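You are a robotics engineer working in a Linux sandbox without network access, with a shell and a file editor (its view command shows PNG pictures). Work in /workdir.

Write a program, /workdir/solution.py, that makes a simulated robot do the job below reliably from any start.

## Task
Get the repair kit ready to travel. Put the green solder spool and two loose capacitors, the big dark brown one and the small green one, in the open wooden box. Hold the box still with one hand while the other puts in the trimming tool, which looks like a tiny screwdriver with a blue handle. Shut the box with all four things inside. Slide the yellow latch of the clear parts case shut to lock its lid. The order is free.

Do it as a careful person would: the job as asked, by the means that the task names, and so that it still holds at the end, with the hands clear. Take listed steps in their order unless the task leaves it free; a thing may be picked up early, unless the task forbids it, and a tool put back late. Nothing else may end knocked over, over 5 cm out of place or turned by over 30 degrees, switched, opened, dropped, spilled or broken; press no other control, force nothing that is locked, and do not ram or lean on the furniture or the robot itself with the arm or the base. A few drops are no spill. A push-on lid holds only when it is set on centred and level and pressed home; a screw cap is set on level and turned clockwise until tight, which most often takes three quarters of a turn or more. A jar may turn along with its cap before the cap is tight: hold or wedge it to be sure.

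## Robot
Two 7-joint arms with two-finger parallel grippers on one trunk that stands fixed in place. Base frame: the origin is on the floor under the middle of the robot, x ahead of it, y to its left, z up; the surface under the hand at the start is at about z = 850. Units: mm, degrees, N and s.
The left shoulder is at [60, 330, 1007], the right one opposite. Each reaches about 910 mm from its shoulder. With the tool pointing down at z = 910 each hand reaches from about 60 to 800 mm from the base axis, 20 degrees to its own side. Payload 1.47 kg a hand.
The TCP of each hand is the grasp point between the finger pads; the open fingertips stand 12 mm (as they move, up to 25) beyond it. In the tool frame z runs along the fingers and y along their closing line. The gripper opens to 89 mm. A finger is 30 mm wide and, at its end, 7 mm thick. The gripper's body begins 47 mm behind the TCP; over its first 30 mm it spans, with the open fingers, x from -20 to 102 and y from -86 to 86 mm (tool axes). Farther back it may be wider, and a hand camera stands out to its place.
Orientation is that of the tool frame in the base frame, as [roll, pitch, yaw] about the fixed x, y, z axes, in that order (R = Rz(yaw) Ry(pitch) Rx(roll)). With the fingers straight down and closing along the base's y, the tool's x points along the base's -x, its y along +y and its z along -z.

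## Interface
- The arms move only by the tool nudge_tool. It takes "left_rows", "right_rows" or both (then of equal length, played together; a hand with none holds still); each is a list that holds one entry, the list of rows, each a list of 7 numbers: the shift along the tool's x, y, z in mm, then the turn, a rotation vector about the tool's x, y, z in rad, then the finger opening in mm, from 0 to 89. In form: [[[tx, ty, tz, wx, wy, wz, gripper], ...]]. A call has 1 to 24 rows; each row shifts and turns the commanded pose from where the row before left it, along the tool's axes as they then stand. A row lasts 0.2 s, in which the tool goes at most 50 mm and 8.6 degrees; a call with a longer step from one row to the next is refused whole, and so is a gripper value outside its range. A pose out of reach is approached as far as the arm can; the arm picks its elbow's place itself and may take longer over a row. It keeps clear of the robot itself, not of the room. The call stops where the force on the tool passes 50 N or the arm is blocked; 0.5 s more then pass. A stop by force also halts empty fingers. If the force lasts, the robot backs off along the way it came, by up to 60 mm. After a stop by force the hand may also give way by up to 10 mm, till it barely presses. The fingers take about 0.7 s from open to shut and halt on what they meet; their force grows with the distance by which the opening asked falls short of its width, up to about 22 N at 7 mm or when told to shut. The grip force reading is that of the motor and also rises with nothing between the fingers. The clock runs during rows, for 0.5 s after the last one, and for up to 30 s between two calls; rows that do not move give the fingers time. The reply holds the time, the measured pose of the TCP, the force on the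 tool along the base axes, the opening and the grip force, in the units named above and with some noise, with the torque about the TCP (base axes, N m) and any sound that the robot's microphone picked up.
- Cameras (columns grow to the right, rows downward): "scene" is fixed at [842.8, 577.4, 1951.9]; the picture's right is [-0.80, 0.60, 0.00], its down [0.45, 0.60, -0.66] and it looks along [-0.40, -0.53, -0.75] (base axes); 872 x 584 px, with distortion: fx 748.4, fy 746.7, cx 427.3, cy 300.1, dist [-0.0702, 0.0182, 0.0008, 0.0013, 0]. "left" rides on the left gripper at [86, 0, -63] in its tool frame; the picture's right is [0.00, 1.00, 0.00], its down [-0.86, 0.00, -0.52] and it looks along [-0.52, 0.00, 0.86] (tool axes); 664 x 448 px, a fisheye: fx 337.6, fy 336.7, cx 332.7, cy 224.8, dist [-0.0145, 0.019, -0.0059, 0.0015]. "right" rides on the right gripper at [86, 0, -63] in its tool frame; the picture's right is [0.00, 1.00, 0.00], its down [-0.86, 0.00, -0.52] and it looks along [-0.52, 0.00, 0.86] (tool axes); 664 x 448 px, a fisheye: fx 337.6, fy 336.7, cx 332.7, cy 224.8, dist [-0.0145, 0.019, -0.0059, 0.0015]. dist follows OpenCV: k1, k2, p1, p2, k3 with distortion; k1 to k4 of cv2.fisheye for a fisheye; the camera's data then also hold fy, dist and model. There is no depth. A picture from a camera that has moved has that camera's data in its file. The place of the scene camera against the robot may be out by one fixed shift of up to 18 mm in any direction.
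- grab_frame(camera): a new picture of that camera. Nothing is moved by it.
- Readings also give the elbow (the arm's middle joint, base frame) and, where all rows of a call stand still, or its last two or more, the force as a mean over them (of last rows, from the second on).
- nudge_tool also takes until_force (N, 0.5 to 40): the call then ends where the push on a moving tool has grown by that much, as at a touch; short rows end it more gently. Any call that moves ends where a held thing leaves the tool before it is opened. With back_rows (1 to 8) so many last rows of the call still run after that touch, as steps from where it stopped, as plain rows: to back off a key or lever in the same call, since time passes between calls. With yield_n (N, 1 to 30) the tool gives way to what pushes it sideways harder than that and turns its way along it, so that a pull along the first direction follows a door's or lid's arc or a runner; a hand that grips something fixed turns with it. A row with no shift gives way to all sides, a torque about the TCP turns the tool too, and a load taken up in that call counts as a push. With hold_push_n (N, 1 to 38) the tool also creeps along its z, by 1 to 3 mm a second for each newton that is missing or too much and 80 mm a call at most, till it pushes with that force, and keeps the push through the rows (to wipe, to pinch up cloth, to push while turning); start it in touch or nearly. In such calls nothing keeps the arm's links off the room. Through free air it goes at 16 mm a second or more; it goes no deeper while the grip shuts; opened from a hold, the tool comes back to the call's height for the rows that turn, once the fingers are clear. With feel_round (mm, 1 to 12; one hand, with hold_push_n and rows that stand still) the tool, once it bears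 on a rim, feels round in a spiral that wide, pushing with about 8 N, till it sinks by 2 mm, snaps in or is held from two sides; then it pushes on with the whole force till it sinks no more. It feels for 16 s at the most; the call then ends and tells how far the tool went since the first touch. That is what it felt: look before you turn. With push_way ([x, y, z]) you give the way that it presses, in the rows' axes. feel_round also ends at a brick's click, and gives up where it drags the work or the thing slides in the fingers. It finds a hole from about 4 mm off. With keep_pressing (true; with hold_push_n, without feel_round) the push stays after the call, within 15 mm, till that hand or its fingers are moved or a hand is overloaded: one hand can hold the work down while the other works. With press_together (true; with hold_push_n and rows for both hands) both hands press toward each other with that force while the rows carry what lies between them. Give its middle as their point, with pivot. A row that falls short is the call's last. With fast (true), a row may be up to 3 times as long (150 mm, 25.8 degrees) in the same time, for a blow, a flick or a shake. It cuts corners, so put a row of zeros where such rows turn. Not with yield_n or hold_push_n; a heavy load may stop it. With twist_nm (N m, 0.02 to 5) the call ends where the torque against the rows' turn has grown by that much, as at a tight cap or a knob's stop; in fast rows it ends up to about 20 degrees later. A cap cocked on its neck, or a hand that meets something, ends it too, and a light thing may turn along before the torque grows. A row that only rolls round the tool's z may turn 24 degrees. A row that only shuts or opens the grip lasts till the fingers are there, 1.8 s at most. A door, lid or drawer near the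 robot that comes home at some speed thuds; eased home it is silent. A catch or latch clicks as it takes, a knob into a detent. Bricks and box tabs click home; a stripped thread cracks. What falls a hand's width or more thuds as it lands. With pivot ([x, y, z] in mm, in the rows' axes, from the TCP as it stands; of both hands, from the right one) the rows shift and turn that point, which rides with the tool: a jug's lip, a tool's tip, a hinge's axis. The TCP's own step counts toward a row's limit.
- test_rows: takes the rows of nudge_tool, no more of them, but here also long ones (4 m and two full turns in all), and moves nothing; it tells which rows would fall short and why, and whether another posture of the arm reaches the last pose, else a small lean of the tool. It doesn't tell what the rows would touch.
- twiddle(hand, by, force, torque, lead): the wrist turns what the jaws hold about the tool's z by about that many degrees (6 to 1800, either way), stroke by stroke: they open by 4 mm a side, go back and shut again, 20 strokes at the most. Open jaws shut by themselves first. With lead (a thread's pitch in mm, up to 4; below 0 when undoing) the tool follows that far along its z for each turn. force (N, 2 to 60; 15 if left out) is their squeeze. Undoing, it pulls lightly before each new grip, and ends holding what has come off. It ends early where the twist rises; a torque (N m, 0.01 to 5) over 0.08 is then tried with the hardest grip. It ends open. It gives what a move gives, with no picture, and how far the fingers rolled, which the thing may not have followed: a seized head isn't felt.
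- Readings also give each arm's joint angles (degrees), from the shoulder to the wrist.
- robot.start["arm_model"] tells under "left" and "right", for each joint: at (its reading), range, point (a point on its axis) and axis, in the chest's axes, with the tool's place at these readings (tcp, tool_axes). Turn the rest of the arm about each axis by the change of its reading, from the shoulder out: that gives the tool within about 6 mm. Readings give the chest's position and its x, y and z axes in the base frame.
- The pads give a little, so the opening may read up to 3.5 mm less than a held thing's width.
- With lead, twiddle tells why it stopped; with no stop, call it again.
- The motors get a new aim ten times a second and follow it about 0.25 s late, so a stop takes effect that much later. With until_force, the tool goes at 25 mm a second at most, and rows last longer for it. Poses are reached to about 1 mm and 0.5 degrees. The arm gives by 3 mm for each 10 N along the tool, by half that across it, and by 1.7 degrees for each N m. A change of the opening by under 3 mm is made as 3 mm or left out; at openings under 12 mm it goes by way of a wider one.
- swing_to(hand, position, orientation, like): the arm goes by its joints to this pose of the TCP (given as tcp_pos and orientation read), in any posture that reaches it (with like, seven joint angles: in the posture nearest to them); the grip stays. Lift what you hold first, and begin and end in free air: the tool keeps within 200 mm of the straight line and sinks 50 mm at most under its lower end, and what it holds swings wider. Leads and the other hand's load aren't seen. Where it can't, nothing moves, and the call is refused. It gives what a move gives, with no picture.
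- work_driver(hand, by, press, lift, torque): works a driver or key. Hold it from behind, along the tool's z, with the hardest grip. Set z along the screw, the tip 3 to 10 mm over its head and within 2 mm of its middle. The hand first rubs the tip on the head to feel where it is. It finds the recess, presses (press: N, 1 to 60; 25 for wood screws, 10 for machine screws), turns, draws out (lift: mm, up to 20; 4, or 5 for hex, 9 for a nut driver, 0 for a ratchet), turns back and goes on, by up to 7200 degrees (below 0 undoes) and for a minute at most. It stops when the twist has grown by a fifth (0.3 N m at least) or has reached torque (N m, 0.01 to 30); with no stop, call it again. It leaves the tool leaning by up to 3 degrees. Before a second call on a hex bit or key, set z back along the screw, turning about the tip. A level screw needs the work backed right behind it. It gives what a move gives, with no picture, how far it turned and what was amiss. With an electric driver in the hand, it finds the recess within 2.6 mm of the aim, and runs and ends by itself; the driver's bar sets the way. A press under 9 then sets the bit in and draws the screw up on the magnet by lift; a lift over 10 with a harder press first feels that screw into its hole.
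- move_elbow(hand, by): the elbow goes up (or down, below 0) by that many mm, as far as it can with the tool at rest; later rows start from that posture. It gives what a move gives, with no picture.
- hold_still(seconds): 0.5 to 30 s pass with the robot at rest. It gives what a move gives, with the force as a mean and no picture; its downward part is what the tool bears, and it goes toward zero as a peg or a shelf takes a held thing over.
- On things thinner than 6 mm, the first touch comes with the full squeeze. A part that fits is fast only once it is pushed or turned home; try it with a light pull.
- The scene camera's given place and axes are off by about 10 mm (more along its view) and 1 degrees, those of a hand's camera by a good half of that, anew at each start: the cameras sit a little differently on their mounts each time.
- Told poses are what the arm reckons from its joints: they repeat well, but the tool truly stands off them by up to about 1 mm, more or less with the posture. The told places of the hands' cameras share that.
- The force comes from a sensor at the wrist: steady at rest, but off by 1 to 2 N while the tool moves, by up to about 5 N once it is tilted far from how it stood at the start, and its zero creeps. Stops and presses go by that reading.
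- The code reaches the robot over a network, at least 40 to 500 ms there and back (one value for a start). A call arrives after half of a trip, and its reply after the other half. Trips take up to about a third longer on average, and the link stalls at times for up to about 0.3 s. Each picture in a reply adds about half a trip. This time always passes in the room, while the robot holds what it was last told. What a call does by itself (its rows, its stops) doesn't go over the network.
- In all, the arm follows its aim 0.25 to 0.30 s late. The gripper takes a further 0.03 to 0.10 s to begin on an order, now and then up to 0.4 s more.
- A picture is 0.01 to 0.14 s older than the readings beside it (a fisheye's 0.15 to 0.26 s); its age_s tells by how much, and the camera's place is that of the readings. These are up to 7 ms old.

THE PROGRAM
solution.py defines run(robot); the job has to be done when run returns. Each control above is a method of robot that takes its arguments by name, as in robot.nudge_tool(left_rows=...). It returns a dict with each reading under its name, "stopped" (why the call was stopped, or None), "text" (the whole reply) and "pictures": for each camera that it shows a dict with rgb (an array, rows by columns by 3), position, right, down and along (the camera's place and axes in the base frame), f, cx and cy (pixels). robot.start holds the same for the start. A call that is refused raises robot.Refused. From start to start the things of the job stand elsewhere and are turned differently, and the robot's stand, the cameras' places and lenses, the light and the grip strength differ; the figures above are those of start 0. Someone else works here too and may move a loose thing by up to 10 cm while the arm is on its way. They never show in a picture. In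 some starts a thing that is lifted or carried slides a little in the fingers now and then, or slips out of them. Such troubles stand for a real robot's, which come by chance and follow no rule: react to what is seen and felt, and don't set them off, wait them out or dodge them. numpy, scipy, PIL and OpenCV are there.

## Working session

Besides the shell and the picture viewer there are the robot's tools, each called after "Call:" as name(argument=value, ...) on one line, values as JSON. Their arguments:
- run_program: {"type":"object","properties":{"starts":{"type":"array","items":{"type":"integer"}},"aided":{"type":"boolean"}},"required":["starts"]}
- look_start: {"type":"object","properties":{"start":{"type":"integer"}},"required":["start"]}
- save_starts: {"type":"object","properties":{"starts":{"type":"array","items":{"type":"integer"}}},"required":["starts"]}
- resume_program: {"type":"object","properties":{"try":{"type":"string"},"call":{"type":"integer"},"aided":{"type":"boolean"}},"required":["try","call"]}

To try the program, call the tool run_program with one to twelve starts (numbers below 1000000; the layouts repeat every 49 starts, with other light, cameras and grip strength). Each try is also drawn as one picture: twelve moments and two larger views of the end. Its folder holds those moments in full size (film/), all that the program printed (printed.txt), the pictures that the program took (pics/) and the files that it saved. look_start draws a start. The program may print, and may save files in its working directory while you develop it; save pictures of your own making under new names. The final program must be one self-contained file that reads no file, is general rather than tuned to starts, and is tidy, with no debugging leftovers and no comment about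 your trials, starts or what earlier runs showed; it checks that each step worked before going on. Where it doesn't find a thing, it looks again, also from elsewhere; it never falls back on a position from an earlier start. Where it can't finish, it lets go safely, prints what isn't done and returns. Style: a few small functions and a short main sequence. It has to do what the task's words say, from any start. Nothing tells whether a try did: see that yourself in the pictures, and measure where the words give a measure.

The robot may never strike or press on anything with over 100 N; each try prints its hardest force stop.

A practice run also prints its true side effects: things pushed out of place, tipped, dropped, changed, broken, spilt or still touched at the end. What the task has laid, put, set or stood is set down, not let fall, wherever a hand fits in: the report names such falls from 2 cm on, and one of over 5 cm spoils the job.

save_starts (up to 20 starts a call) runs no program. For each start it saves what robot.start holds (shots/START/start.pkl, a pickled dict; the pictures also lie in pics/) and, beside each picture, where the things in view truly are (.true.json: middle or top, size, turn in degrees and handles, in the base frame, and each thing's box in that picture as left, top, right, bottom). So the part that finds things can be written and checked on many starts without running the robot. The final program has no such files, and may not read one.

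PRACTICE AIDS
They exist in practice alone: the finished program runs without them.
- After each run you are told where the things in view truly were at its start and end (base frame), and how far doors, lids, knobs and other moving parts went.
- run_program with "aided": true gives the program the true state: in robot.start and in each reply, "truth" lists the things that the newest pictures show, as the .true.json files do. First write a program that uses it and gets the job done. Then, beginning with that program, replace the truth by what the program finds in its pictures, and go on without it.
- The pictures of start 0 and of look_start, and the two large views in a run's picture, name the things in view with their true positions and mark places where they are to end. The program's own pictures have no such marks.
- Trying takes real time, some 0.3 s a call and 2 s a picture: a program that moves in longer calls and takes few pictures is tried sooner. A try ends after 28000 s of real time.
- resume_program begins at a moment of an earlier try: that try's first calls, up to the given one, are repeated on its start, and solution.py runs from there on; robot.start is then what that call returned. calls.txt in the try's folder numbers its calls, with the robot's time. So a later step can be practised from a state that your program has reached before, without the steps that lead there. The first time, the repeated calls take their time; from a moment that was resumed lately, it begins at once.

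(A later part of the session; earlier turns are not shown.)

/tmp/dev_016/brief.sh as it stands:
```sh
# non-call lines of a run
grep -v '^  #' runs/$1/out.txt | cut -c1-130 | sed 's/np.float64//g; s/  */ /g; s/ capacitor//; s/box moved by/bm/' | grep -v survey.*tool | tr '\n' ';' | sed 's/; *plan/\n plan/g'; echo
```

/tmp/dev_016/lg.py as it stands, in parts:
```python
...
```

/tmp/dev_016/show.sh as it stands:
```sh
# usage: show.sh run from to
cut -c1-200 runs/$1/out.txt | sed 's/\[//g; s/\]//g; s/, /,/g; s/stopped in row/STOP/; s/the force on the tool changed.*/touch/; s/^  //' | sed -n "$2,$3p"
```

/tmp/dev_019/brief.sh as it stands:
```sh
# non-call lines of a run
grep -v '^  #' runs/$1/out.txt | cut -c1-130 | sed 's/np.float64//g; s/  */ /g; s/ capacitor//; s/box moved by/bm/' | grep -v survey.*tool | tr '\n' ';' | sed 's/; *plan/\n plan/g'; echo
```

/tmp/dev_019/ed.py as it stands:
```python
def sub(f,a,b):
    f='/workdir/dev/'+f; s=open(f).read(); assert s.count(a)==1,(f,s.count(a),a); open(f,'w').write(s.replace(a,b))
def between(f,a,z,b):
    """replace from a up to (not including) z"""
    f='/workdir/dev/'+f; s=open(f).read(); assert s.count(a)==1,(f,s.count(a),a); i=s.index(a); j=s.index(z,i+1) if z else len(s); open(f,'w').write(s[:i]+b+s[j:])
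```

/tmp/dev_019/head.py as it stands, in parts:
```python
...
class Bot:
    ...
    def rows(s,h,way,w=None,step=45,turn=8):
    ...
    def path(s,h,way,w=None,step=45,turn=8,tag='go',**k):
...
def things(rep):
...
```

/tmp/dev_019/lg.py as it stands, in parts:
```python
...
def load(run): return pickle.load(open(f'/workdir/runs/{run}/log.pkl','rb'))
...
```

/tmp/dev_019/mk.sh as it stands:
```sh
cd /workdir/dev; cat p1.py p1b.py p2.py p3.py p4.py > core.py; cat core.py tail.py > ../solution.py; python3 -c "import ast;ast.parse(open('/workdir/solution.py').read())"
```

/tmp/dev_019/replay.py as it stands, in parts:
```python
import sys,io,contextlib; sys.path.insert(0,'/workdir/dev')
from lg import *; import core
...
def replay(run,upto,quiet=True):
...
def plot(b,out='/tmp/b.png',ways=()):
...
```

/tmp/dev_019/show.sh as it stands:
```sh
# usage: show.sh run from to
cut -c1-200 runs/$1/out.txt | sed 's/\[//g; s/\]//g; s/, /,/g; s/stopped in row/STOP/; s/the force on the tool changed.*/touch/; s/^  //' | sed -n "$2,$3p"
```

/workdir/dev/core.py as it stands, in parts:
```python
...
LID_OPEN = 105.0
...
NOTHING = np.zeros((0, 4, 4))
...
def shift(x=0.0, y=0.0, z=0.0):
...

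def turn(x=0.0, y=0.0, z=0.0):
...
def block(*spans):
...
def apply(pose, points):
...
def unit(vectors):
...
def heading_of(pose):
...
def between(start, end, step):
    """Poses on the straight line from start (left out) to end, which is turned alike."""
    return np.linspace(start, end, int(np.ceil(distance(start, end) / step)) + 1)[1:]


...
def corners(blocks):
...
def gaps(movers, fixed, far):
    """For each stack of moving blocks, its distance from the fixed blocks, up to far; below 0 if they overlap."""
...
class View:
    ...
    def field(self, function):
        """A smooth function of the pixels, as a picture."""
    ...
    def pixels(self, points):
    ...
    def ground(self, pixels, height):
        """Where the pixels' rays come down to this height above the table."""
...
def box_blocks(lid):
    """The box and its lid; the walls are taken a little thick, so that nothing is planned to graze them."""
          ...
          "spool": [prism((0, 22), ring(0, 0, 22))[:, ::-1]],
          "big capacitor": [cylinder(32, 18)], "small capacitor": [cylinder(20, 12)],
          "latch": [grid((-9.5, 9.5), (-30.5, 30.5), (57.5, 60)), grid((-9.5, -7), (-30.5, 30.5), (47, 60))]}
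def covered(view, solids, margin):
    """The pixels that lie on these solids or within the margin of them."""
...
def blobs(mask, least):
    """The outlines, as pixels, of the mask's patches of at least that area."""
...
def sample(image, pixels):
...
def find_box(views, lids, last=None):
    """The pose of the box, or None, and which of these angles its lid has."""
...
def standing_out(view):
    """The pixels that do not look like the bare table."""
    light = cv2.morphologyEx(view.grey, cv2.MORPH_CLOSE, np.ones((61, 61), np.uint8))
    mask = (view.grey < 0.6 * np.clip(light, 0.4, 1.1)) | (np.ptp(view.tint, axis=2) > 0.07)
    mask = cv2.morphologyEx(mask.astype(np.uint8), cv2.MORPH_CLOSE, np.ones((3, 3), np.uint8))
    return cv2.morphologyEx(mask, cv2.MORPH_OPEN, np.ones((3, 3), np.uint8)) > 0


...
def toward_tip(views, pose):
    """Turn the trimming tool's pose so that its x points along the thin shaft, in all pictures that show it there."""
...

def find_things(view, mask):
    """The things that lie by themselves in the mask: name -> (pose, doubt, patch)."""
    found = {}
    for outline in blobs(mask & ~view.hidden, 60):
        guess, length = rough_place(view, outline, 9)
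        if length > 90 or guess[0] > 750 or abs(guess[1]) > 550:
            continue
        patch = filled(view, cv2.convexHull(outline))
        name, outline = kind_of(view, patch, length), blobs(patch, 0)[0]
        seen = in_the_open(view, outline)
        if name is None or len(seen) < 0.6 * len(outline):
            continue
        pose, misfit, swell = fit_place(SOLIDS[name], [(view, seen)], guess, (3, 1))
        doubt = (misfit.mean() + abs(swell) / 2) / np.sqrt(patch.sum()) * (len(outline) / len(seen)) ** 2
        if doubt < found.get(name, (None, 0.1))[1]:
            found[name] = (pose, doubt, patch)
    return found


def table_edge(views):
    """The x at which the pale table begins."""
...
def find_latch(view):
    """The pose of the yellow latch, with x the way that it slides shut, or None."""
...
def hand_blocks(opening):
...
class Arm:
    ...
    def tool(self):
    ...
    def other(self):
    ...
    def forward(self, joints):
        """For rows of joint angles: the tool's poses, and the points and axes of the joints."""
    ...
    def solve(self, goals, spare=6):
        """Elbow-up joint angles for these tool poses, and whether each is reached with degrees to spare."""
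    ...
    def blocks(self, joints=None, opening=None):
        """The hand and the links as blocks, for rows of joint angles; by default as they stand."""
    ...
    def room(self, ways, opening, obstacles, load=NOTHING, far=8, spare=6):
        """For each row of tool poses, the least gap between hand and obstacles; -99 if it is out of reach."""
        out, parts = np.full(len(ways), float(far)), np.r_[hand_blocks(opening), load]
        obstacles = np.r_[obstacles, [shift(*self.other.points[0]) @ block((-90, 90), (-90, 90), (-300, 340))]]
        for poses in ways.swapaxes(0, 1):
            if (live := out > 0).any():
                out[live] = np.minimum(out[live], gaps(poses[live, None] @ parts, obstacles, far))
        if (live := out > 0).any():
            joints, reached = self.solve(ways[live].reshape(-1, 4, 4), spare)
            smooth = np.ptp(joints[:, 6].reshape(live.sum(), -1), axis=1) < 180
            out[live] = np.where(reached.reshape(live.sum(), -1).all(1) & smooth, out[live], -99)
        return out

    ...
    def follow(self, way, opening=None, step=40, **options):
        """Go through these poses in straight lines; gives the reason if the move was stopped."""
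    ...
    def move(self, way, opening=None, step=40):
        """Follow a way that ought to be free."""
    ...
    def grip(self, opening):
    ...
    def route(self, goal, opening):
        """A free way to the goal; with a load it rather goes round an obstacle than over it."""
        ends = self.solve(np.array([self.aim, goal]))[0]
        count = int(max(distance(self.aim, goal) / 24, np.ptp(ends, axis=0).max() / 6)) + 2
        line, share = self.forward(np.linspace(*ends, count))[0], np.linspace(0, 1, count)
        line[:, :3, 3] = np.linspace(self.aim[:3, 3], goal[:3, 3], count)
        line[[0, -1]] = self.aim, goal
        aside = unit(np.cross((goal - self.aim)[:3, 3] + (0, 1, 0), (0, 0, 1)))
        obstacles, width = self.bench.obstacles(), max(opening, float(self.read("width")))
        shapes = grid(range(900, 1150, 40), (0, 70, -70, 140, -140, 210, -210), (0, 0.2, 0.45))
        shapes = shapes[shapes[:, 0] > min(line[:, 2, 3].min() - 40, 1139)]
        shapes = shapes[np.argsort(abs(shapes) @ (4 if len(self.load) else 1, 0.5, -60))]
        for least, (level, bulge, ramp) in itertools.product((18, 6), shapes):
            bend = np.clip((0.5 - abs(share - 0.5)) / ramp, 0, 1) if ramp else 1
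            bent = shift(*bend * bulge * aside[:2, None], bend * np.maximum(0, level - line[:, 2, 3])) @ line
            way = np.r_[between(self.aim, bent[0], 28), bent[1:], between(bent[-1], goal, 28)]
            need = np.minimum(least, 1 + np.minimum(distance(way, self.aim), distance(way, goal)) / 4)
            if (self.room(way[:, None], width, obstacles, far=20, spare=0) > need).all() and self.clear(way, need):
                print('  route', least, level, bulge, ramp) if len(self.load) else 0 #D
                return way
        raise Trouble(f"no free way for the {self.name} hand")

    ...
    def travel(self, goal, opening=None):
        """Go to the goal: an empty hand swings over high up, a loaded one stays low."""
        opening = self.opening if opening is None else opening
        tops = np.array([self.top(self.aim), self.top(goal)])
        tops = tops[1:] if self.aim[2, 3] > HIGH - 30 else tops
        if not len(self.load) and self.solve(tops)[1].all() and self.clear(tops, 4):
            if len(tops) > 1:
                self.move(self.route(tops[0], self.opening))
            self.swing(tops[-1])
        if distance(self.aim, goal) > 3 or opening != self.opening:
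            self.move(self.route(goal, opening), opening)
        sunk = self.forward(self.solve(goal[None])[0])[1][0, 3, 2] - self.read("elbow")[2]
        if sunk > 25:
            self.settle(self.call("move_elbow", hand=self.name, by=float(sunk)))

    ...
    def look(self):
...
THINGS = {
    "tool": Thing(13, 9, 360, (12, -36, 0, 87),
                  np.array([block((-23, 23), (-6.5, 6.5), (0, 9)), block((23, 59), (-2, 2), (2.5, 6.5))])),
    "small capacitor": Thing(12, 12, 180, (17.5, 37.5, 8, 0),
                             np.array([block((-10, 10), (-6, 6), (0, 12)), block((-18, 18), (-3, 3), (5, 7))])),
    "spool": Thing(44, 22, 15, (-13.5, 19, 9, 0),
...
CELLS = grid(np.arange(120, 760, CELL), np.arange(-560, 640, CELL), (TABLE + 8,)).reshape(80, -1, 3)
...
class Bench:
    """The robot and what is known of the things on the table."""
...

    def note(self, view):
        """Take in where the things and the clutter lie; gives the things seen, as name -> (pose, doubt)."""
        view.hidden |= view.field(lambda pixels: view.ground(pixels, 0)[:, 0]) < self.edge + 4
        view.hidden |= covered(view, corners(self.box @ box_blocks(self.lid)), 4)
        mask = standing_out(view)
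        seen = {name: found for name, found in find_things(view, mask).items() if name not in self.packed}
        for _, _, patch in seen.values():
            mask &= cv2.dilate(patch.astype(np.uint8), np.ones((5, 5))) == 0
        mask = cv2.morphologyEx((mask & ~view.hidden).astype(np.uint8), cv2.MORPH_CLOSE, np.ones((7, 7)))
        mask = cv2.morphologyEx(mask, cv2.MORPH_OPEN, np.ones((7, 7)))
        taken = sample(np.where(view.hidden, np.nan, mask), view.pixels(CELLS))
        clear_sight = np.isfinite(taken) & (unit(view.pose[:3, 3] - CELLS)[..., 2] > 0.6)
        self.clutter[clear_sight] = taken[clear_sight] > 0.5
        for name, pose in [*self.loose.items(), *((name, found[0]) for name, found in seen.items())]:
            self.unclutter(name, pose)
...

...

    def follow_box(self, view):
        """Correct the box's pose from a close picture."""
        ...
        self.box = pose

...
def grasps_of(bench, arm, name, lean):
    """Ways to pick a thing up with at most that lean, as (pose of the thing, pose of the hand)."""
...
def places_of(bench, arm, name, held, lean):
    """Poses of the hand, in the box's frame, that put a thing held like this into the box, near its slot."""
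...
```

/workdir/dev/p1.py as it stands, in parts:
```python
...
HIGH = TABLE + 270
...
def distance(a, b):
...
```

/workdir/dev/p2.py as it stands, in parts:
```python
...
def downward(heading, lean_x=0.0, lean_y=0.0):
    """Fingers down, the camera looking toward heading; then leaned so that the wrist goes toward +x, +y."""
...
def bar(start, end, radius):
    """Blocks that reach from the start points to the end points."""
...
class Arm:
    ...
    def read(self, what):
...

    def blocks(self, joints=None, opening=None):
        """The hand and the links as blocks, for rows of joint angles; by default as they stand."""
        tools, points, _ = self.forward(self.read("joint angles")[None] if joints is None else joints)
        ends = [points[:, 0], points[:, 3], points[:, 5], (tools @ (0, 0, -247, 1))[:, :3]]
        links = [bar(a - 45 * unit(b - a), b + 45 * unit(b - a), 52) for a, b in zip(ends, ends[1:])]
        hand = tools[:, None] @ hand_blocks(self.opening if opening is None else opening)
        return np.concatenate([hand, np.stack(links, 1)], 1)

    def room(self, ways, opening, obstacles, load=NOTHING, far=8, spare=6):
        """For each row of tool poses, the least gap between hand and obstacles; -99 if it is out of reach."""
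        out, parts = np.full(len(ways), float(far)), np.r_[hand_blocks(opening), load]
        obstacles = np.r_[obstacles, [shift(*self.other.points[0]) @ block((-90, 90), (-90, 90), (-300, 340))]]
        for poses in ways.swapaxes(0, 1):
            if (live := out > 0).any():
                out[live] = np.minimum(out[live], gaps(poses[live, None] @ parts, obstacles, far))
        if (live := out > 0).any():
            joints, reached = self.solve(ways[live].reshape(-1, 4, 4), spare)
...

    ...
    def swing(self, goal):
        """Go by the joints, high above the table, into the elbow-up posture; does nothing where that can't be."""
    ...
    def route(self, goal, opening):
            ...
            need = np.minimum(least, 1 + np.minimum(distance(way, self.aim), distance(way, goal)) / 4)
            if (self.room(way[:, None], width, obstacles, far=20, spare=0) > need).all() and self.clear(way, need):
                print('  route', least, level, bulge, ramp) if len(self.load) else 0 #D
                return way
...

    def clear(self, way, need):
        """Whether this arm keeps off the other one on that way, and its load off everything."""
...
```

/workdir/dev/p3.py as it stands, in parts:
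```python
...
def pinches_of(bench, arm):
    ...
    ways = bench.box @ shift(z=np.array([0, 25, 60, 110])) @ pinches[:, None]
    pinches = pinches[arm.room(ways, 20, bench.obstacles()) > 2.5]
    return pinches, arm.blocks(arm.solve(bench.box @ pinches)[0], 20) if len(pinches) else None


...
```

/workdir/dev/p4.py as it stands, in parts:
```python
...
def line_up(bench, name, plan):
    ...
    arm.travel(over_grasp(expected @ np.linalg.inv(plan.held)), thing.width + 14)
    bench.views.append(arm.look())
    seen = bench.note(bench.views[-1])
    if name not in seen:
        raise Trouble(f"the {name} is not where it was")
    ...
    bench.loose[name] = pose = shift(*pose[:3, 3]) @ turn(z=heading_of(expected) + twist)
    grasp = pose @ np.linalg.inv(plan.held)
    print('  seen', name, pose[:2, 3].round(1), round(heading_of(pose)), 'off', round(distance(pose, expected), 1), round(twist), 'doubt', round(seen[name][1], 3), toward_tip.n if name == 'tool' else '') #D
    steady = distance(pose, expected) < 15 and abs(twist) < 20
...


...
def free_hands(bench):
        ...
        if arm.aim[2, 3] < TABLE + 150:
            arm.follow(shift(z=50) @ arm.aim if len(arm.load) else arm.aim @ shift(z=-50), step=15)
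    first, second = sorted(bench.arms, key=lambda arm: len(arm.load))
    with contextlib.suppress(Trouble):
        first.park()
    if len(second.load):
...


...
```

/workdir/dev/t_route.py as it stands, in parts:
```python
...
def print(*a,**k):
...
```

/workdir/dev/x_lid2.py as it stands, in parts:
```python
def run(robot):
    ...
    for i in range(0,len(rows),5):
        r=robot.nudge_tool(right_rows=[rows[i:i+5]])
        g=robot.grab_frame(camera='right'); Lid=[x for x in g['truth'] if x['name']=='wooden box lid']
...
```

```bash
cd /workdir/dev; cat > /tmp/t1.py <<'E'
import sys; sys.path.insert(0,'/workdir/dev')
from replay import *; from core import *
np.set_printoptions(precision=0,suppress=True,linewidth=170)
b=replay('020_start28',93); L=load('020_start28')
a=b.arms[1]; P=a.tool
print(b.box[:2,3],heading_of(b.box),L[94][2]['text'][:300])
for r in L[94][1]['right_rows'][0]:
    P=P@shift(*r[:3])@turn(*np.degrees(r[3:6]))
    loc=np.linalg.inv(b.box)@P
    hb=P@hand_blocks(20); g=gaps(hb[:,None],b.box@box_blocks(105)[-2:],60)
    print(P[:3,3],loc[:3,3],g.min().round(),g.argmin(),gaps(a.blocks(a.solve(P[None])[0]),a.other.blocks()[0],60))
E
python3 /tmp/t1.py
```

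```text
[262. 120.] 158.18059326911438 time_s: 189.6
left_tcp_pos: [217.2, 63.6, 907.8]
left_orientation: [-180.0, 40.1, 158.4]
left_contact_force: [0.5, 0.4, -0.7]
left_moment: [-0.09, 0.11, -0.08]
left_width: 6.0
left_gripper_force: 27.3
left_joint angles: [72.7, -46.0, 1.2, 174.0, -53.7, 37.9, -88.2]
left_elbow: [7.0, 496.1, 1248.1]
r
[300. 147. 980.] [-25. -39. 130.] 10.0 6 [37.]
[334. 130. 985.] [-63. -36. 135.] -9.0 0 [60.]
[367. 113. 990.] [-100.  -33.  140.] -7.0 3 [60.]
[401.  97. 995.] [-138.  -29.  145.] 22.0 5 [60.]
[ 427.   81. 1005.] [-168.  -24.  155.] 40.0 7 [60.]
[ 453.   65. 1015.] [-198.  -19.  165.] 60.0 0 [60.]
[ 449.   57. 1036.] [-198.  -11.  186.] 60.0 0 [60.]
[ 446.   49. 1057.] [-197.   -2.  207.] 60.0 0 [60.]
[ 443.   41. 1078.] [-197.    6.  228.] 60.0 0 [60.]
[ 414.   49. 1088.] [-167.   10.  238.] 60.0 0 [60.]
[ 384.   57. 1098.] [-137.   13.  248.] 60.0 0 [60.]
[ 349.   70. 1104.] [-100.   14.  254.] 60.0 0 [60.]
[ 314.   83. 1109.] [-62.  15. 259.] 60.0 0 [60.]
[ 279.   96. 1114.] [-25.  17. 264.] 60.0 0 [60.]
[ 243.  109. 1120.] [ 13.  18. 270.] 60.0 0 [36.]
```

```bash
cd /workdir/dev; cat > t_meet.py <<'E'
import sys,glob,types,os; sys.path.insert(0,'/workdir/dev')
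from lg import *; from core import *
np.set_printoptions(precision=0,suppress=True,linewidth=170)
def segs(a,q):
    t,p,_=a.forward(np.array(q)[None]); t,p=t[0],p[0]
    P=[p[0]-(0,0,267),p[0],p[3],p[5],(t@(0,0,-247,1))[:3],(t@(0,0,-70,1))[:3],t[:3,3]]
    return [np.linspace(u,v,25) for u,v in zip(P,P[1:])]
def pairs(b,r):
    A,B=[segs(a,r[a.name+'_joint angles']) for a in b.arms]
    return np.array([[np.linalg.norm(u[:,None]-v,axis=2).min() for v in B] for u in A])
if __name__=='__main__':
  for d in sorted(glob.glob('/workdir/runs/0[12]*_start*')):
    try: L=load(os.path.basename(d))
    except Exception: continue
    b=Bench(types.SimpleNamespace(start=L[0][2])); best=None; n=0
    for i,(nm,k,r) in enumerate(L):
        if 'left_joint angles' not in r: continue
        b.readings=r; g=gaps(b.arms[0].blocks(opening=r['left_width']),b.arms[1].blocks(opening=r['right_width'])[0],150)[0]
        if g>100: continue
        D=pairs(b,r); w=np.unravel_index(D.argmin(),D.shape)
        if 'meet the other' in r['text']:
            n+=1
            if n<3: print(os.path.basename(d),i,'MEET g%.0f d%.0f'%(g,D.min()),*w,'L',np.array(r['left_tcp_pos']),'R',np.array(r['right_tcp_pos']))
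        elif n==0 and(best is None or D.min()<best[2]): best=(i,g,D.min(),*w)
    if best: print(os.path.basename(d),'   ok %d g%.0f d%.0f %d %d'%best)
E
python3 t_meet.py
```

```text
011_start0    ok 44 g42 d93 5 5
012_start0    ok 44 g41 d93 5 5
012_start3    ok 50 g44 d100 5 5
012_start4    ok 45 g39 d113 5 5
013_start2    ok 43 g41 d100 5 5
013_start5    ok 42 g39 d95 5 5
013_start6    ok 42 g42 d99 5 5
013_start7    ok 47 g18 d98 5 4
013_start8    ok 56 g40 d114 5 5
013_start9    ok 102 g38 d95 5 5
016_start10    ok 45 g39 d95 5 5
016_start12 120 MEET g23 d150 1 3 L [ 200.  600. 1120.] R [251. 206. 970.]
016_start12 121 MEET g23 d150 1 3 L [ 200.  600. 1120.] R [251. 206. 970.]
016_start12    ok 41 g39 d95 5 5
016_start13 116 MEET g33 d159 1 3 L [ 200.  600. 1120.] R [302. 216. 921.]
016_start13 117 MEET g33 d159 1 3 L [ 200.  600. 1120.] R [302. 216. 921.]
016_start13    ok 43 g41 d98 5 5
016_start15    ok 42 g41 d97 5 5
016_start16 139 MEET g29 d156 1 3 L [ 200.  600. 1120.] R [268. 138. 921.]
016_start16 140 MEET g29 d156 1 3 L [ 200.  600. 1120.] R [268. 138. 921.]
016_start16    ok 48 g7 d110 5 2
016_start17    ok 67 g39 d112 5 5
016_start18    ok 44 g40 d96 5 5
017_start14    ok 45 g43 d99 5 5
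017_start19    ok 42 g44 d100 5 5
017_start20    ok 44 g42 d98 5 5
017_start61    ok 42 g38 d94 5 5
019_start21    ok 50 g38 d112 5 5
019_start22 54 MEET g83 d196 5 0 L [ 253. -292.  935.] R [ 101. -800. 1120.]
019_start22 55 MEET g83 d196 5 0 L [ 252. -292.  939.] R [ 101. -800. 1120.]
019_start22    ok 51 g15 d93 4 5
019_start23    ok 41 g38 d95 5 5
019_start24    ok 48 g35 d114 5 5
019_start25    ok 47 g42 d94 5 5
019_start63    ok 47 g29 d99 5 5
020_start22 56 MEET g84 d196 5 0 L [ 256. -333.  971.] R [ 100. -800. 1120.]
020_start22 57 MEET g85 d198 5 0 L [ 258. -331.  982.] R [ 100. -800. 1120.]
020_start22    ok 45 g38 d95 5 5
020_start26    ok 43 g38 d94 5 5
020_start27    ok 61 g41 d96 5 5
020_start28    ok 85 g26 d112 5 5
020_start29    ok 46 g39 d99 5 5
020_start65    ok 44 g31 d113 5 5
```

```bash
cd /workdir/dev; cat > /tmp/t1.py <<'E'
import sys; sys.path.insert(0,'/workdir/dev')
from t_meet import *
for run,ii in (('019_start22',[54]),('020_start22',[55,56,57]),('019_start21',None)):
    L=load(run); b=Bench(types.SimpleNamespace(start=L[0][2]))
    ii=ii or [i for i,(n,k,r) in enumerate(L) if r.get('left_tcp_pos',[0,0])[1]<-330][:7:2]
    for i in ii:
        r=L[i][2]; b.readings=r; a=b.arms[0]; D=pairs(b,r)
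        print(run,i,r['left_tcp_pos'],'hd %.0f'%heading_of(a.tool),'z',a.tool[:3,2]*100,'Rq',np.array(r['right_joint angles']),'base',D[:,0],'upper',D[:,1],'fore',D[:,2], 'cam',(a.tool@(91,0,-80,1))[:3])
E
python3 /tmp/t1.py
```

```text
019_start22 54 [252.7, -292.5, 935.4] hd -81 z [ -1. -15. -99.] Rq [-82.  -0.  -3.  92.   0.  88.   5.] base [660. 549. 289. 272. 199. 196.] upper [660. 535. 255. 219. 199. 199.] fore [769. 562. 302. 259. 259. 364.] cam [ 268. -369. 1028.]
020_start22 55 [202.1, -248.0, 1119.7] hd -104 z [ -4. -17. -99.] Rq [-79.  -0.  -6.  92.   0.  88.   5.] base [660. 587. 417. 406. 250. 199.] upper [660. 563. 283. 237. 188. 172.] fore [770. 578. 283. 237. 216. 231.] cam [ 184. -322. 1214.]
020_start22 56 [256.2, -332.9, 971.2] hd -104 z [ -4. -16. -99.] Rq [-79.  -0.  -6.  92.   0.  88.   5.] base [660. 489. 290. 290. 202. 196.] upper [660. 476. 229. 217. 199. 198.] fore [770. 511. 259. 237. 237. 330.] cam [ 238. -407. 1066.]
020_start22 57 [257.5, -331.3, 982.4] hd -104 z [ -4. -17. -99.] Rq [-79.  -0.  -6.  92.   0.  88.   5.] base [660. 490. 299. 298. 206. 198.] upper [660. 477. 232. 219. 201. 198.] fore [770. 512. 257. 235. 235. 323.] cam [ 239. -405. 1077.]
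019_start21 57 [243.1, -350.8, 929.9] hd -111 z [ -7. -16. -98.] Rq [ 10. -12. -85.  92. -13.  90.  14.] base [660. 477. 259. 257. 188. 184.] upper [660. 474. 239. 229. 188. 188.] fore [778. 535. 310. 287. 287. 381.] cam [ 216. -422. 1024.]
019_start21 60 [243.4, -354.2, 916.5] hd -112 z [ -6. -16. -99.] Rq [ 10. -12. -85.  92. -13.  90.  14.] base [660. 473. 249. 247. 188. 185.] upper [660. 470. 233. 224. 188. 189.] fore [778. 534. 313. 291. 291. 391.] cam [ 215. -424. 1011.]
019_start21 62 [240.7, -359.6, 877.8] hd -112 z [ -6. -16. -99.] Rq [ 10. -12. -85.  92. -13.  90.  14.] base [660. 463. 226. 223. 186. 183.] upper [660. 461. 220. 213. 189. 195.] fore [778. 531. 330. 308. 308. 421.] cam [ 212. -430.  972.]
```

```bash
cd /workdir/dev; cat > x_meet.py <<'E'

def run(robot):
    import re
    b=Bench(robot); b.edge=200
    for far in (800,930):
      for arm in b.arms:
        o=arm.other
        arm.swing(shift(100, arm.side * 800, HIGH) @ downward(arm.side * -90))
        o.swing(shift(100, o.side * far, HIGH) @ downward(o.side * -90))
        print('park',far,o.name,o.read('joint angles').round())
        for ang in (-20,10,40):
          out=''
          for hd in (0,90,-90,170):
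            d=np.array([np.cos(np.radians(ang)),arm.side*np.sin(np.radians(ang))])
            S=o.points[0,:2]
            p0=shift(*(S+300*d),HIGH-60)@downward(hd*arm.side)
            if not arm.solve(p0[None])[1][0]: p0=shift(*(S+300*d)+(0,arm.side*100),HIGH-60)@downward(hd*arm.side)
            arm.swing(p0)
            if distance(arm.tool,p0)>10: out+=' %d:noswing'%hd; continue
            P=arm.tool; pts=[(*(S+r*d),930) for r in range(280,100,-10)]; rows=[]
            for q in pts:
                t=np.linalg.inv(P)@(*q,1); rows.append([*t[:3].tolist(),0,0,0,89.]); P=P@shift(*t[:3])
            rep=robot.test_rows(**{arm.name+'_rows':[rows]})
            t=str([v for k,v in rep.items() if 'short' in k])
            m=re.search(r'row (\d+): ([^;]*)',t)
            out+=' %d:%s'%(hd,'%d%s'%(290-10*int(m[1]),'m' if 'meet' in m[2] else '?'+m[2][:20]) if m else 'free')
          print(' .',arm.name,ang,out)
E
cat p1.py p1b.py p2.py p3.py p4.py x_meet.py > ../solution.py
```

```text
(no output)
```

Call:
run_program(starts=[5])

```text
start 5: the program ran to its end; ended at 154 s after 88 calls; force stops 0; side effects: none; picture: runs/021_start5/film.png
truly, at the start (base frame, mm): solder spool middle [317.0, -132.0, 861.0], turned -15.0 degrees; wooden box top [306.0, 13.0, 860.0], turned -13.0 degrees; 4700 microfarad radial capacitor middle [271.0, 138.0, 859.0], turned -110.0 degrees; wooden box middle [306.0, 13.0, 873.0], turned -13.0 degrees; 470 microfarad 50 volt radial capacitor middle [277.0, -282.0, 856.0], turned -170.0 degrees; trimming tool middle [430.0, -362.0, 854.0], turned -127.0 degrees; wooden box lid middle [244.0, 27.0, 942.0], turned to 105.0 degrees (shut 0.0, open 105.0); case latch middle [624.0, -249.0, 907.0],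 slid to 0.0 (shut 12.0, open 0.0); 1000 microfarad axial capacitor middle [478.0, -15.0, 862.0], turned 22.0 degrees; 1000 microfarad axial capacitor middle [510.0, 3.0, 858.0], turned 33.0 degrees; 1000 microfarad axial capacitor middle [489.0, -28.0, 857.0], turned -160.0 degrees; 1000 microfarad axial capacitor middle [475.0, -48.0, 857.0], turned -27.0 degrees; 1000 microfarad axial capacitor middle [521.0, -11.0, 857.0], turned 30.0 degrees; 1000 microfarad axial capacitor middle [511.0, -38.0, 857.0], turned 44.0 degrees; 1000 microfarad axial capacitor middle [542.0, 26.0, 860.0], turned 29.0 degrees; 1000 microfarad axial capacitor middle [545.0, 0.0, 858.0], turned -20.0 degrees
truly, at the end (base frame, mm): solder spool middle [317.0, -132.0, 861.0], turned -15.0 degrees; wooden box top [306.0, 13.0, 860.0], turned -13.0 degrees; 4700 microfarad radial capacitor middle [271.0, 138.0, 859.0], turned -110.0 degrees; wooden box middle [306.0, 13.0, 873.0], turned -13.0 degrees; 470 microfarad 50 volt radial capacitor middle [277.0, -282.0, 856.0], turned -170.0 degrees; trimming tool middle [430.0, -362.0, 854.0], turned -127.0 degrees; wooden box lid middle [244.0, 27.0, 942.0], turned to 105.0 degrees (shut 0.0, open 105.0); case latch middle [624.0, -249.0, 907.0], slid to 0.0 (shut 12.0, open 0.0); 1000 microfarad axial capacitor middle [478.0, -15.0, 862.0], turned 22.0 degrees; 1000 microfarad axial capacitor middle [510.0, 3.0, 858.0], turned 33.0 degrees; 1000 microfarad axial capacitor middle [475.0, -48.0, 857.0], turned -27.0 degrees; 1000 microfarad axial capacitor middle [489.0, -28.0, 857.0], turned -160.0 degrees; 1000 microfarad axial capacitor middle [521.0, -11.0, 857.0], turned 30.0 degrees; 1000 microfarad axial capacitor middle [542.0,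 26.0, 860.0], turned 29.0 degrees; 1000 microfarad axial capacitor middle [511.0, -38.0, 857.0], turned 44.0 degrees; 1000 microfarad axial capacitor middle [545.0, 0.0, 858.0], turned -20.0 degrees
truly, parts that move: wooden box lid turns from 0 (shut) to 105 (open) degrees: 105 at the start, 105 to 105 on the way, 105 at the end; case latch slides from 12 (shut) to 0 (open) mm: 0 at the start, 0 to 0 on the way, 0 at the end; alcohol pump dish slides from 0 (shut) to 7 (open) mm: -0 at the start, -0 to -0 on the way, -0 at the end
park 800 right [-75.  -0. -10.  92.  -0.  88.   5.]
 . left -20  0:noswing 90:noswing -90:noswing 170:noswing
 . left 10  0:240m 90:220m -90:220m 170:190m
 . left 40  0:180m 90:190m -90:170m 170:190m
park 800 left [-68.  -0. -17.  92.  -0.  88.   5.]
 . right -20  0:noswing 90:noswing -90:noswing 170:noswing
 . right 10  0:240m 90:210m -90:220m 170:190m
 . right 40  0:180m 90:180m -90:180m 170:190m
park 930 right [-84.  34.  -4.  44.   2. 102.   3.]
 . left -20  0:noswing 90:noswing -90:noswing 170:noswing
 . left 10  0:240m 90:220m -90:220m 170:190m
 . left 40  0:170m 90:190m -90:160m 170:190m
park 930 left [-86.  34.  -2.  45.   1. 102.   3.]
 . right -20  0:noswing 90:noswing -90:noswing 170:noswing
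 . right 10  0:240m 90:210m -90:220m 170:190m
 . right 40  0:170m 90:190m -90:160m 170:190m
```

```bash
cd /workdir/dev; n=$(grep -n "no way" ../runs/020_start29/out.txt | head -1| cut -d: -f1); (cd ..; sh dev/brief.sh 020_start29 | cut -c1-330; sh dev/show.sh 020_start29 $((n-1)) $((n))); c=$(sed -n "$((n-1))p" ../runs/020_start29/out.txt | awk '{print $2}'); sed -i "s/019_start21',90/020_start29',$c/" /tmp/t1.py; cat > /tmp/t1.py <<E
import sys; sys.path.insert(0,'/workdir/dev')
from replay import *; from core import *
np.set_printoptions(precision=1,suppress=True,linewidth=170)
b=replay('020_start29',$c)
print(b.loose.keys(), {k:(p[:2,3],heading_of(p)) for k,p in b.packed.items()}, b.margin)
name='big capacitor'
print(b.loose[name][:2,3],heading_of(b.loose[name]))
plot(b)
for lean in (11,22,34):
  for arm in b.arms:
    gs=list(grasps_of(b,arm,name,lean))
    n=[]
    for f,g in gs[:4]:
        n.append(len(list(places_of(b,arm,name,np.linalg.inv(g)@f,lean))))
    print(lean,arm.name,len(gs),n)
c=CELLS[b.clutter]; loc=apply(np.linalg.inv(b.loose[name]),c); print(loc[np.linalg.norm(loc[:,:2],axis=1)<90][:,:2].round().tolist())
E
python3 /tmp/t1.py
```

```text
 survey 208 (0.96, 592) {'sma': (417.0, -155.0, 109), 'big': (344.0, -126.0, 154), 'too': (335.0, -193.0, 24), 'spo': (253.0, -22
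 plan tool left True [ 19. -0. -54.] [12. 36. 11.] [[-0.0, 0.6, -0.8], [43.8, -46.1, 58.2]]; seen tool [ 333.2 -193.2] 25 off 2.0 1 doubt 0.039 (0.25, 6); route 18 1020.0 -70.0 0.2; bm [-0. -0.2] 0.0 (0.96, 245); route 18 1060.0 0.0 0.2; bm [2. 2.5] -0.2 (0.85, 233); down tool [12.4 36.7 11.9] -89
 plan small left True [ 0. 0. -57.] [ 17. -37. 18.] None; seen small [ 417.6 -156.4] 108 off 1.6 0 doubt 0.056 ; route 18 900.0 0.0 0.45; bm [-0.2 -1.8] -0.1 (0.95, 197); down small [ 17.7 -37. 9.8] -180
 plan spool left True [ 0. -0. -57.] [-13. -19. 20.] None; seen spool [ 253.4 -226.5] 107 off 0.3 0 doubt 0.024 ; route 18 900.0 0.0 0.45; bm [-0.5 0. ] -0.2 (0.9, 211); down spool [-13.1 -19.5 10.2] -178;pack: no way to get the big into the box; survey 210 (0.96, 592) {'big': (344.0, -126.0, 154), 'box': (420.0, 201.0, -86), 'l
 plan big left True [ 0. 0. -57.] [-10. 35. 22.] None; seen big [ 345.1 -128. ] 154 off 2.0 -1 doubt 0.031 ; route 18 900.0 0.0 0.45; bm [0.2 0.9] 0.5 (0.94, 220); down big [-10.8 34.9 10.1] 180; bm [-0.3 1.3] -0.1 (0.99, 132); lid gap 1.6; latch [15.5 0.2] slid 12.5;The repair kit is ready to travel.;cpu 42 calls 165;
# 88 185 pack>put_in l 400.8,211.1,980.0 F 0.1,0.0,-0.5 w 49.9 q 43,-22,-21,135,-10,67,-57 
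pack: no way to get the big capacitor into the box
dict_keys(['big capacitor']) {'tool': (array([12.4, 36.7]), np.float64(-89.05091479650484)), 'small capacitor': (array([ 17.7, -37. ]), np.float64(-179.89697947690166)), 'spool': (array([-13.1, -19.5]), np.float64(-178.26540464178635))} 2.5
[ 344.2 -125.8] 153.99480047677642
11 left 0 []
11 right 0 []
22 left 0 []
22 right 0 []
34 left 0 []
34 right 0 []
[[-1.0, 20.0]]
```

```bash
cd /workdir/dev; cp core.py /tmp/core_020.py; cat > /tmp/e.py <<'E'
import sys; sys.path.insert(0,'/workdir/dev')
from ed import *
between('p3.py','    def note(self','    def follow_box','''    def spot(self, view):
        """The loose things that a picture shows, as name -> (pose, doubt)."""
        view.hidden |= view.field(lambda pixels: view.ground(pixels, 0)[:, 0]) < self.edge + 4
        view.hidden |= covered(view, corners(self.box @ box_blocks(self.lid)), 4)
        return {name: (toward_tip(self.views, pose) if name == "tool" else pose,
                       doubt + np.linalg.norm((view.pose - pose)[:2, 3]) / 4000)
                for name, (pose, doubt) in find_things(view).items() if name not in self.packed}

    def map_clutter(self, view):
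        """Mark the cells of the table on which the picture shows something other than the loose things."""
        mask = standing_out(view)
        for name, pose in self.loose.items():
            mask &= ~covered(view, corners(pose @ THINGS[name].blocks), 2200 / distance(view.pose, pose))
        mask = cv2.morphologyEx(mask.astype(np.uint8), cv2.MORPH_CLOSE, np.ones((7, 7)))
        mask = cv2.morphologyEx(mask, cv2.MORPH_OPEN, np.ones((7, 7)))
        taken = sample(np.where(view.hidden, np.nan, mask), view.pixels(CELLS))
        clear_sight = np.isfinite(taken) & (unit(view.pose[:3, 3] - CELLS)[..., 2] > 0.6)
        self.clutter[clear_sight] = taken[clear_sight] > 0.5

    def take_in(self):
        """Find the box, the latch, the loose things and the clutter anew in the pictures."""
        views, before = copy.deepcopy(self.views), self.box
        self.edge, self.loose = table_edge(views), {}
        self.box, self.lid = find_box(views, (0, LID_OPEN))
        latches = [(distance(view.pose, pose), pose) for view in views if (pose := find_latch(view)) is not None]
        self.latch = min(latches, key=lambda pair: pair[0], default=(0, self.latch))[1]
        if self.box is None:
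            return
        if not self.lid and before is not None and self.box[:3, 0] @ before[:3, 0] < 0:
            self.box = self.box @ turn(z=180)
        sightings = [sighting for view in views for sighting in self.spot(view).items()]
        self.loose = {name: pose for name, (pose, _) in sorted(sightings, key=lambda sighting: -sighting[1][1])}
        self.clutter[:] = False
        for view in views:
            self.map_clutter(view)

''')
sub('p1b.py','''    return cv2.morphologyEx(mask, cv2.MORPH_OPEN, np.ones((3, 3), np.uint8)) > 0''','''    return (cv2.morphologyEx(mask, cv2.MORPH_OPEN, np.ones((3, 3), np.uint8)) > 0) & ~view.hidden''')
sub('p1b.py','''def find_things(view, mask):
    """The things that lie by themselves in the mask: name -> (pose, doubt, patch)."""''','''def find_things(view):
    """The things that lie by themselves on the table: name -> (pose, doubt)."""''')
sub('p1b.py','blobs(mask & ~view.hidden, 60)','blobs(standing_out(view), 60)')
sub('p1b.py','(pose, doubt, patch)\n','(pose, doubt)\n')
sub('p4.py','''    bench.views.append(arm.look())
    seen = bench.note(bench.views[-1])
''','''    bench.views.append(view := arm.look())
    seen = bench.spot(view)
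''')
sub('p4.py','''    grasp = pose @ np.linalg.inv(plan.held)
''','''    bench.map_clutter(view)
    grasp = pose @ np.linalg.inv(plan.held)
''')
# routes
sub('p1.py','''    """Poses on the straight line from start (left out) to end, which is turned alike."""
    return np.linspace(start, end, int(np.ceil(distance(start, end) / step)) + 1)[1:]''','''    """Poses on the straight line from start (left out) to end, which is turned nearly alike."""
    return np.linspace(start, end, 1 if np.allclose(start, end) else int(distance(start, end) / step) + 2)[1:]''')
sub('p2.py','''            way = np.r_[between(self.aim, bent[0], 28), bent[1:], between(bent[-1], goal, 28)]
''','''            way = np.concatenate([between(*leg, 26) for leg in zip([self.aim, *bent], [*bent, goal])])
''')
sub('p2.py','''        if distance(self.aim, goal) > 3 or opening != self.opening:
            self.move(self.route(goal, opening), opening)
''','''        if not np.allclose(self.aim, goal):
            self.move(self.route(goal, opening), opening)
        elif opening != self.opening:
            self.grip(opening)
''')
sub('p2.py','''        obstacles = np.r_[obstacles, [shift(*self.other.points[0]) @ block((-90, 90), (-90, 90), (-300, 340))]]
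''','''        shoulder = [block((-105, 105), (-105, 105), (-300, 340)), block((0, 175), (-70, 70), (-300, 120))]
        obstacles = np.r_[obstacles, shift(*self.other.points[0]) @ shoulder]
''')
sub('p4.py','''            arm.follow(shift(z=50) @ arm.aim if len(arm.load) else arm.aim @ shift(z=-50), step=15)
''','''            arm.follow(shift(z=50) @ arm.aim if len(arm.load) else arm.aim @ shift(z=-50), step=15)
        if "other arm" in bench.readings["text"]:
            arm.follow(shift(*45 * unit(arm.aim[:2, 3] - arm.other.points[0, :2])) @ arm.aim, step=48)
''')
E
python3 /tmp/e.py; sh mk.sh; timeout 570 python3 t_route.py
```

```text
 0 | too r  r18/80/-70/0.0 | sma l  r18/0/-210/0.2 | spo r  r18/80/140/0.0 | big r  r18/120/-140/0.2 5s
 2 | too r  r18/0/0/0.5 r18/160/-70/0.2 | sma r  r18/200/0/0.2 | spo l  r18/80/-70/0.2 | big l  r18/80/-70/0.5 7s
 3 | too l  r18/0/0/0.5 r18/40/0/0.5 | sma r  r18/0/0/0.5 | spo l  r18/0/0/0.5 | big r  r18/0/0/0.5 6s
 4 | too r  r18/0/70/0.5 | sma r  r18/0/70/0.2 | spo r  r18/0/70/0.5 | big l  r18/0/0/0.5 13s
 5 | too r  r18/0/0/0.5 | sma r  r18/0/0/0.5 | spo r  r18/0/0/0.5 | big l  r18/0/-140/0.5 4s
 6 | too r  r18/0/-140/0.0 | sma r  r18/80/-140/0.5 | spo l  r18/120/-140/0.0 | big r  r18/0/-140/0.2 6s
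 7 | too r  r18/0/140/0.2 | sma r  r18/40/210/0.2 | spo r  r18/0/70/0.2 | big r  r18/0/70/0.2 5s
 8 | too r  r18/80/70/0.2 | sma r  r18/0/210/0.2 | spo l  r18/0/140/0.0 | big l  r18/120/140/0.0 14s
 9 | too r  r18/0/0/0.5 | sma r  r18/0/-70/0.5 | spo r  r18/0/-70/0.2 | big r  r18/0/0/0.5 3s
10 | too r  r18/0/70/0.5 | sma r  r18/0/140/0.5 | spo l  r18/0/70/0.2 | big l  r18/0/70/0.2 5s
12 | too r  r18/0/-70/0.5 | sma l  r18/0/-70/0.5 | spo l  r18/0/-70/0.5 | big r  r18/0/-70/0.5 4s
13 | too r  r18/0/-70/0.5 | sma r  r18/0/-70/0.5 | spo l  r18/0/-70/0.5 | big l  r18/0/0/0.5 6s
14 | too r  r18/40/0/0.5 r18/40/70/0.2 | sma l  r18/0/0/0.5 | spo l  r18/0/0/0.5 | big l  r18/0/0/0.5 9s
15 | too r  r18/0/-70/0.0 | sma r  r18/160/0/0.2 | spo l  r18/160/0/0.0 | big l  r18/0/-140/0.5 7s
16 | too r  r18/0/0/0.5 r18/160/0/0.2 | sma r  r18/0/-70/0.5 | spo r  r18/0/-140/0.2 | big r  r18/0/-140/0.2 17s
17 | too r relay r18/0/0/0.5 | too r relay r18/0/0/0.5 | too r relay r18/0/0/0.5 | too l  r18/0/210/0.2 r18/40/140/0.2 | sma l  r18/0/0/0.5 | spo l  r18/0/0/0.5 | big l  r18/0/0/0.5 81s
18 | too r  r18/0/0/0.5 | sma r  r18/0/0/0.5 | spo l  r18/0/0/0.5 | big l  r18/0/0/0.5 4s
19 | too r  r18/0/0/0.5 r18/40/70/0.5 | sma r  r18/0/0/0.5 | spo r  r18/0/0/0.5 | big l  r18/0/0/0.5 13s
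20 | too r  r18/0/70/0.2 | sma r  r18/0/0/0.5 | spo l  r18/0/0/0.5 | big l  r18/0/0/0.5 6s
21 TROUBLE no way to get the tool into the box 150s
22 | too l  r18/0/0/0.5 r18/40/0/0.5 | sma r  r18/40/0/0.5 | spo l  r18/0/0/0.5 | big l  r18/0/-140/0.0 6s
23 | too r  r18/0/0/0.5 | sma r  r18/0/0/0.5 | spo l  r18/0/0/0.5 | big l  r18/0/0/0.5 3s
24 | too r  r18/160/0/0.0 | sma l  r18/0/-140/0.2 | spo l  r18/0/-210/0.2 | big l  r18/0/-140/0.2 28s
25 | too r  r18/40/-70/0.2 | sma r  r18/160/0/0.0 | spo l  r18/0/-210/0.2 | big l  r18/80/-70/0.5 5s
26 | too r  r18/0/70/0.2 | sma r  r18/0/70/0.2 | spo l  r18/0/70/0.2 | big l  r18/0/70/0.2 6s
27 | too r relay r18/0/-210/0.2 | too r  r18/0/0/0.5 r18/160/0/0.2 | sma r  r18/0/-140/0.2 | spo r  r18/0/140/0.0 | big l  r18/40/140/0.5 13s
28 | too r  r18/0/-70/0.2 | sma r  r18/0/-70/0.2 | spo l  r18/0/-70/0.0 | big l  r18/0/-70/0.2 5s
29 | too r relay r18/0/0/0.5 | too l  r18/40/210/0.2 r18/40/-140/0.0 | sma l  r18/0/0/0.5 | spo l  r18/0/-70/0.5 | big l  r18/0/0/0.5 40s
```

```bash
cd /workdir/dev; cat > /tmp/e.py <<'E'
import sys; sys.path.insert(0,'/workdir/dev')
from ed import *
between('p2.py','    def blocks(self','        for poses in ways','''    def blocks(self, joints=None, opening=None):
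        """The hand, the links and the shoulder's housing as blocks, for rows of joint angles or as they stand."""
        joints = self.read("joint angles")[None] if joints is None else joints
        tools, points, _ = self.forward(joints)
        ends = [points[:, 0], points[:, 3], points[:, 5], (tools @ (0, 0, -247, 1))[:, :3]]
        links = [bar(a - 45 * unit(b - a), b + 45 * unit(b - a), 52) for a, b in zip(ends, ends[1:])]
        housing = shift(*self.points[0]) @ turn(z=-self.side * (joints[:, 0] + 90)) @ block((0, 135), (-45, 45), (-60, 90))
        hand = tools[:, None] @ hand_blocks(self.opening if opening is None else opening)
        return np.concatenate([hand, np.stack([*links, housing], 1)], 1)

    def room(self, ways, opening, obstacles, load=NOTHING, far=8, spare=6, parked=True):
        """For each row of tool poses, the least gap between hand and obstacles; -99 if it is out of reach."""
        out, parts = np.full(len(ways), float(far)), np.r_[hand_blocks(opening), load]
        shoulder = [block((-90, 90), (-90, 90), (-300, 340)), block((0, 175 if parked else 90), (-75, 75), (-300, 120))]
        obstacles = np.r_[obstacles, shift(*self.other.points[0]) @ shoulder]
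''')
sub('p2.py','''            if (self.room(way[:, None], width, obstacles, far=20, spare=0) > need).all() and self.clear(way, need):
''','''            room = self.room(way[:, None], width, obstacles, far=20, spare=0, parked=False)
            if (room > need).all() and self.clear(way, need):
''')
sub('p3.py','arm.room(ways, 20, bench.obstacles()) > 2.5]','arm.room(ways, 20, bench.obstacles(), parked=False) > 2.5]')
E
python3 /tmp/e.py; sh mk.sh; python3 t_meet.py | grep -v "ok.* 5 5$"; timeout 500 python3 t_route.py 17 21 29 22 28 2
```

```text
010_start2    ok 27 g39 d284 2 4
013_start7    ok 47 g18 d98 5 4
016_start12 120 MEET g-14 d150 1 3 L [ 200.  600. 1120.] R [251. 206. 970.]
016_start12 121 MEET g-14 d150 1 3 L [ 200.  600. 1120.] R [251. 206. 970.]
016_start13 116 MEET g-22 d159 1 3 L [ 200.  600. 1120.] R [302. 216. 921.]
016_start13 117 MEET g-22 d159 1 3 L [ 200.  600. 1120.] R [302. 216. 921.]
016_start16 139 MEET g-10 d156 1 3 L [ 200.  600. 1120.] R [268. 138. 921.]
016_start16 140 MEET g-10 d156 1 3 L [ 200.  600. 1120.] R [268. 138. 921.]
016_start16    ok 48 g7 d110 5 2
019_start22 54 MEET g3 d196 5 0 L [ 253. -292.  935.] R [ 101. -800. 1120.]
019_start22 55 MEET g3 d196 5 0 L [ 252. -292.  939.] R [ 101. -800. 1120.]
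019_start22    ok 51 g15 d93 4 5
020_start22 56 MEET g-4 d196 5 0 L [ 256. -333.  971.] R [ 100. -800. 1120.]
020_start22 57 MEET g-2 d198 5 0 L [ 258. -331.  982.] R [ 100. -800. 1120.]
17 | too r relay r18/0/0/0.5 | too l  r18/0/210/0.2 TROUBLE no free way for the right hand 30s
21 | too r relay r18/0/0/0.5 | too l  r18/0/210/0.2 r18/40/-140/0.0 | sma r  r18/40/0/0.5 | spo l  r18/0/0/0.5 | big l  r18/0/0/0.5 39s
29 | too r relay r18/0/0/0.5 | too l  r18/40/210/0.2 r6/40/-140/0.0 | sma l  r18/0/0/0.5 | spo r  r18/0/0/0.5 | big l  r18/0/0/0.5 47s
22 | too l  r18/0/0/0.5 r18/40/0/0.5 | sma r  r18/40/0/0.5 | spo l  r18/0/0/0.5 | big l  r18/0/-140/0.0 5s
28 | too r  r18/0/-70/0.2 | sma r  r18/0/-70/0.2 | spo l  r18/0/-70/0.0 | big l  r18/0/-70/0.2 6s
 2 | too r  r18/0/0/0.5 r18/160/-70/0.2 | sma r  r18/40/-70/0.2 | spo l  r18/120/-70/0.2 | big l  r18/80/-70/0.5 9s
```

```bash
cd /workdir/dev; python3 - <<'E'
from ed import *
sub('p2.py','block((0, 135), (-45, 45), (-60, 90))','block((0, 105), (-35, 35), (-60, 90))')
sub('p2.py','block((0, 175 if parked else 90), (-75, 75), (-300, 120))','block((0, 142 if parked else 90), (-60, 60), (-300, 120))')
E
sh mk.sh; timeout 560 python3 t_route.py 17 21 29 22 28 2
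```

```text
17 | too r relay r18/0/0/0.5 | too l  r18/0/210/0.2 r6/80/-140/0.0 | sma l  r18/0/0/0.5 | spo l  r18/0/0/0.5 | big l  r18/0/0/0.5 40s
21 | too l  r18/0/140/0.2 r18/40/-140/0.0 | sma r  r18/40/0/0.5 | spo l  r18/0/0/0.5 | big l  r18/0/0/0.5 21s
29 | too l  r18/40/210/0.2 r18/40/-140/0.0 | sma l  r18/0/0/0.5 | spo l  r18/0/0/0.5 | big l  r18/0/0/0.5 8s
22 | too l  r18/0/0/0.5 r18/40/0/0.5 | sma r  r18/40/0/0.5 | spo l  r18/0/0/0.5 | big l  r18/0/-140/0.0 4s
28 | too r  r18/40/-70/0.2 | sma r  r18/160/70/0.0 | spo l  r18/0/-70/0.0 | big l  r18/0/-70/0.2 8s
 2 | too r  r18/0/0/0.5 r18/120/-70/0.0 | sma r  r18/160/0/0.2 | spo l  r18/80/-70/0.2 | big l  r18/80/-70/0.5 11s
```

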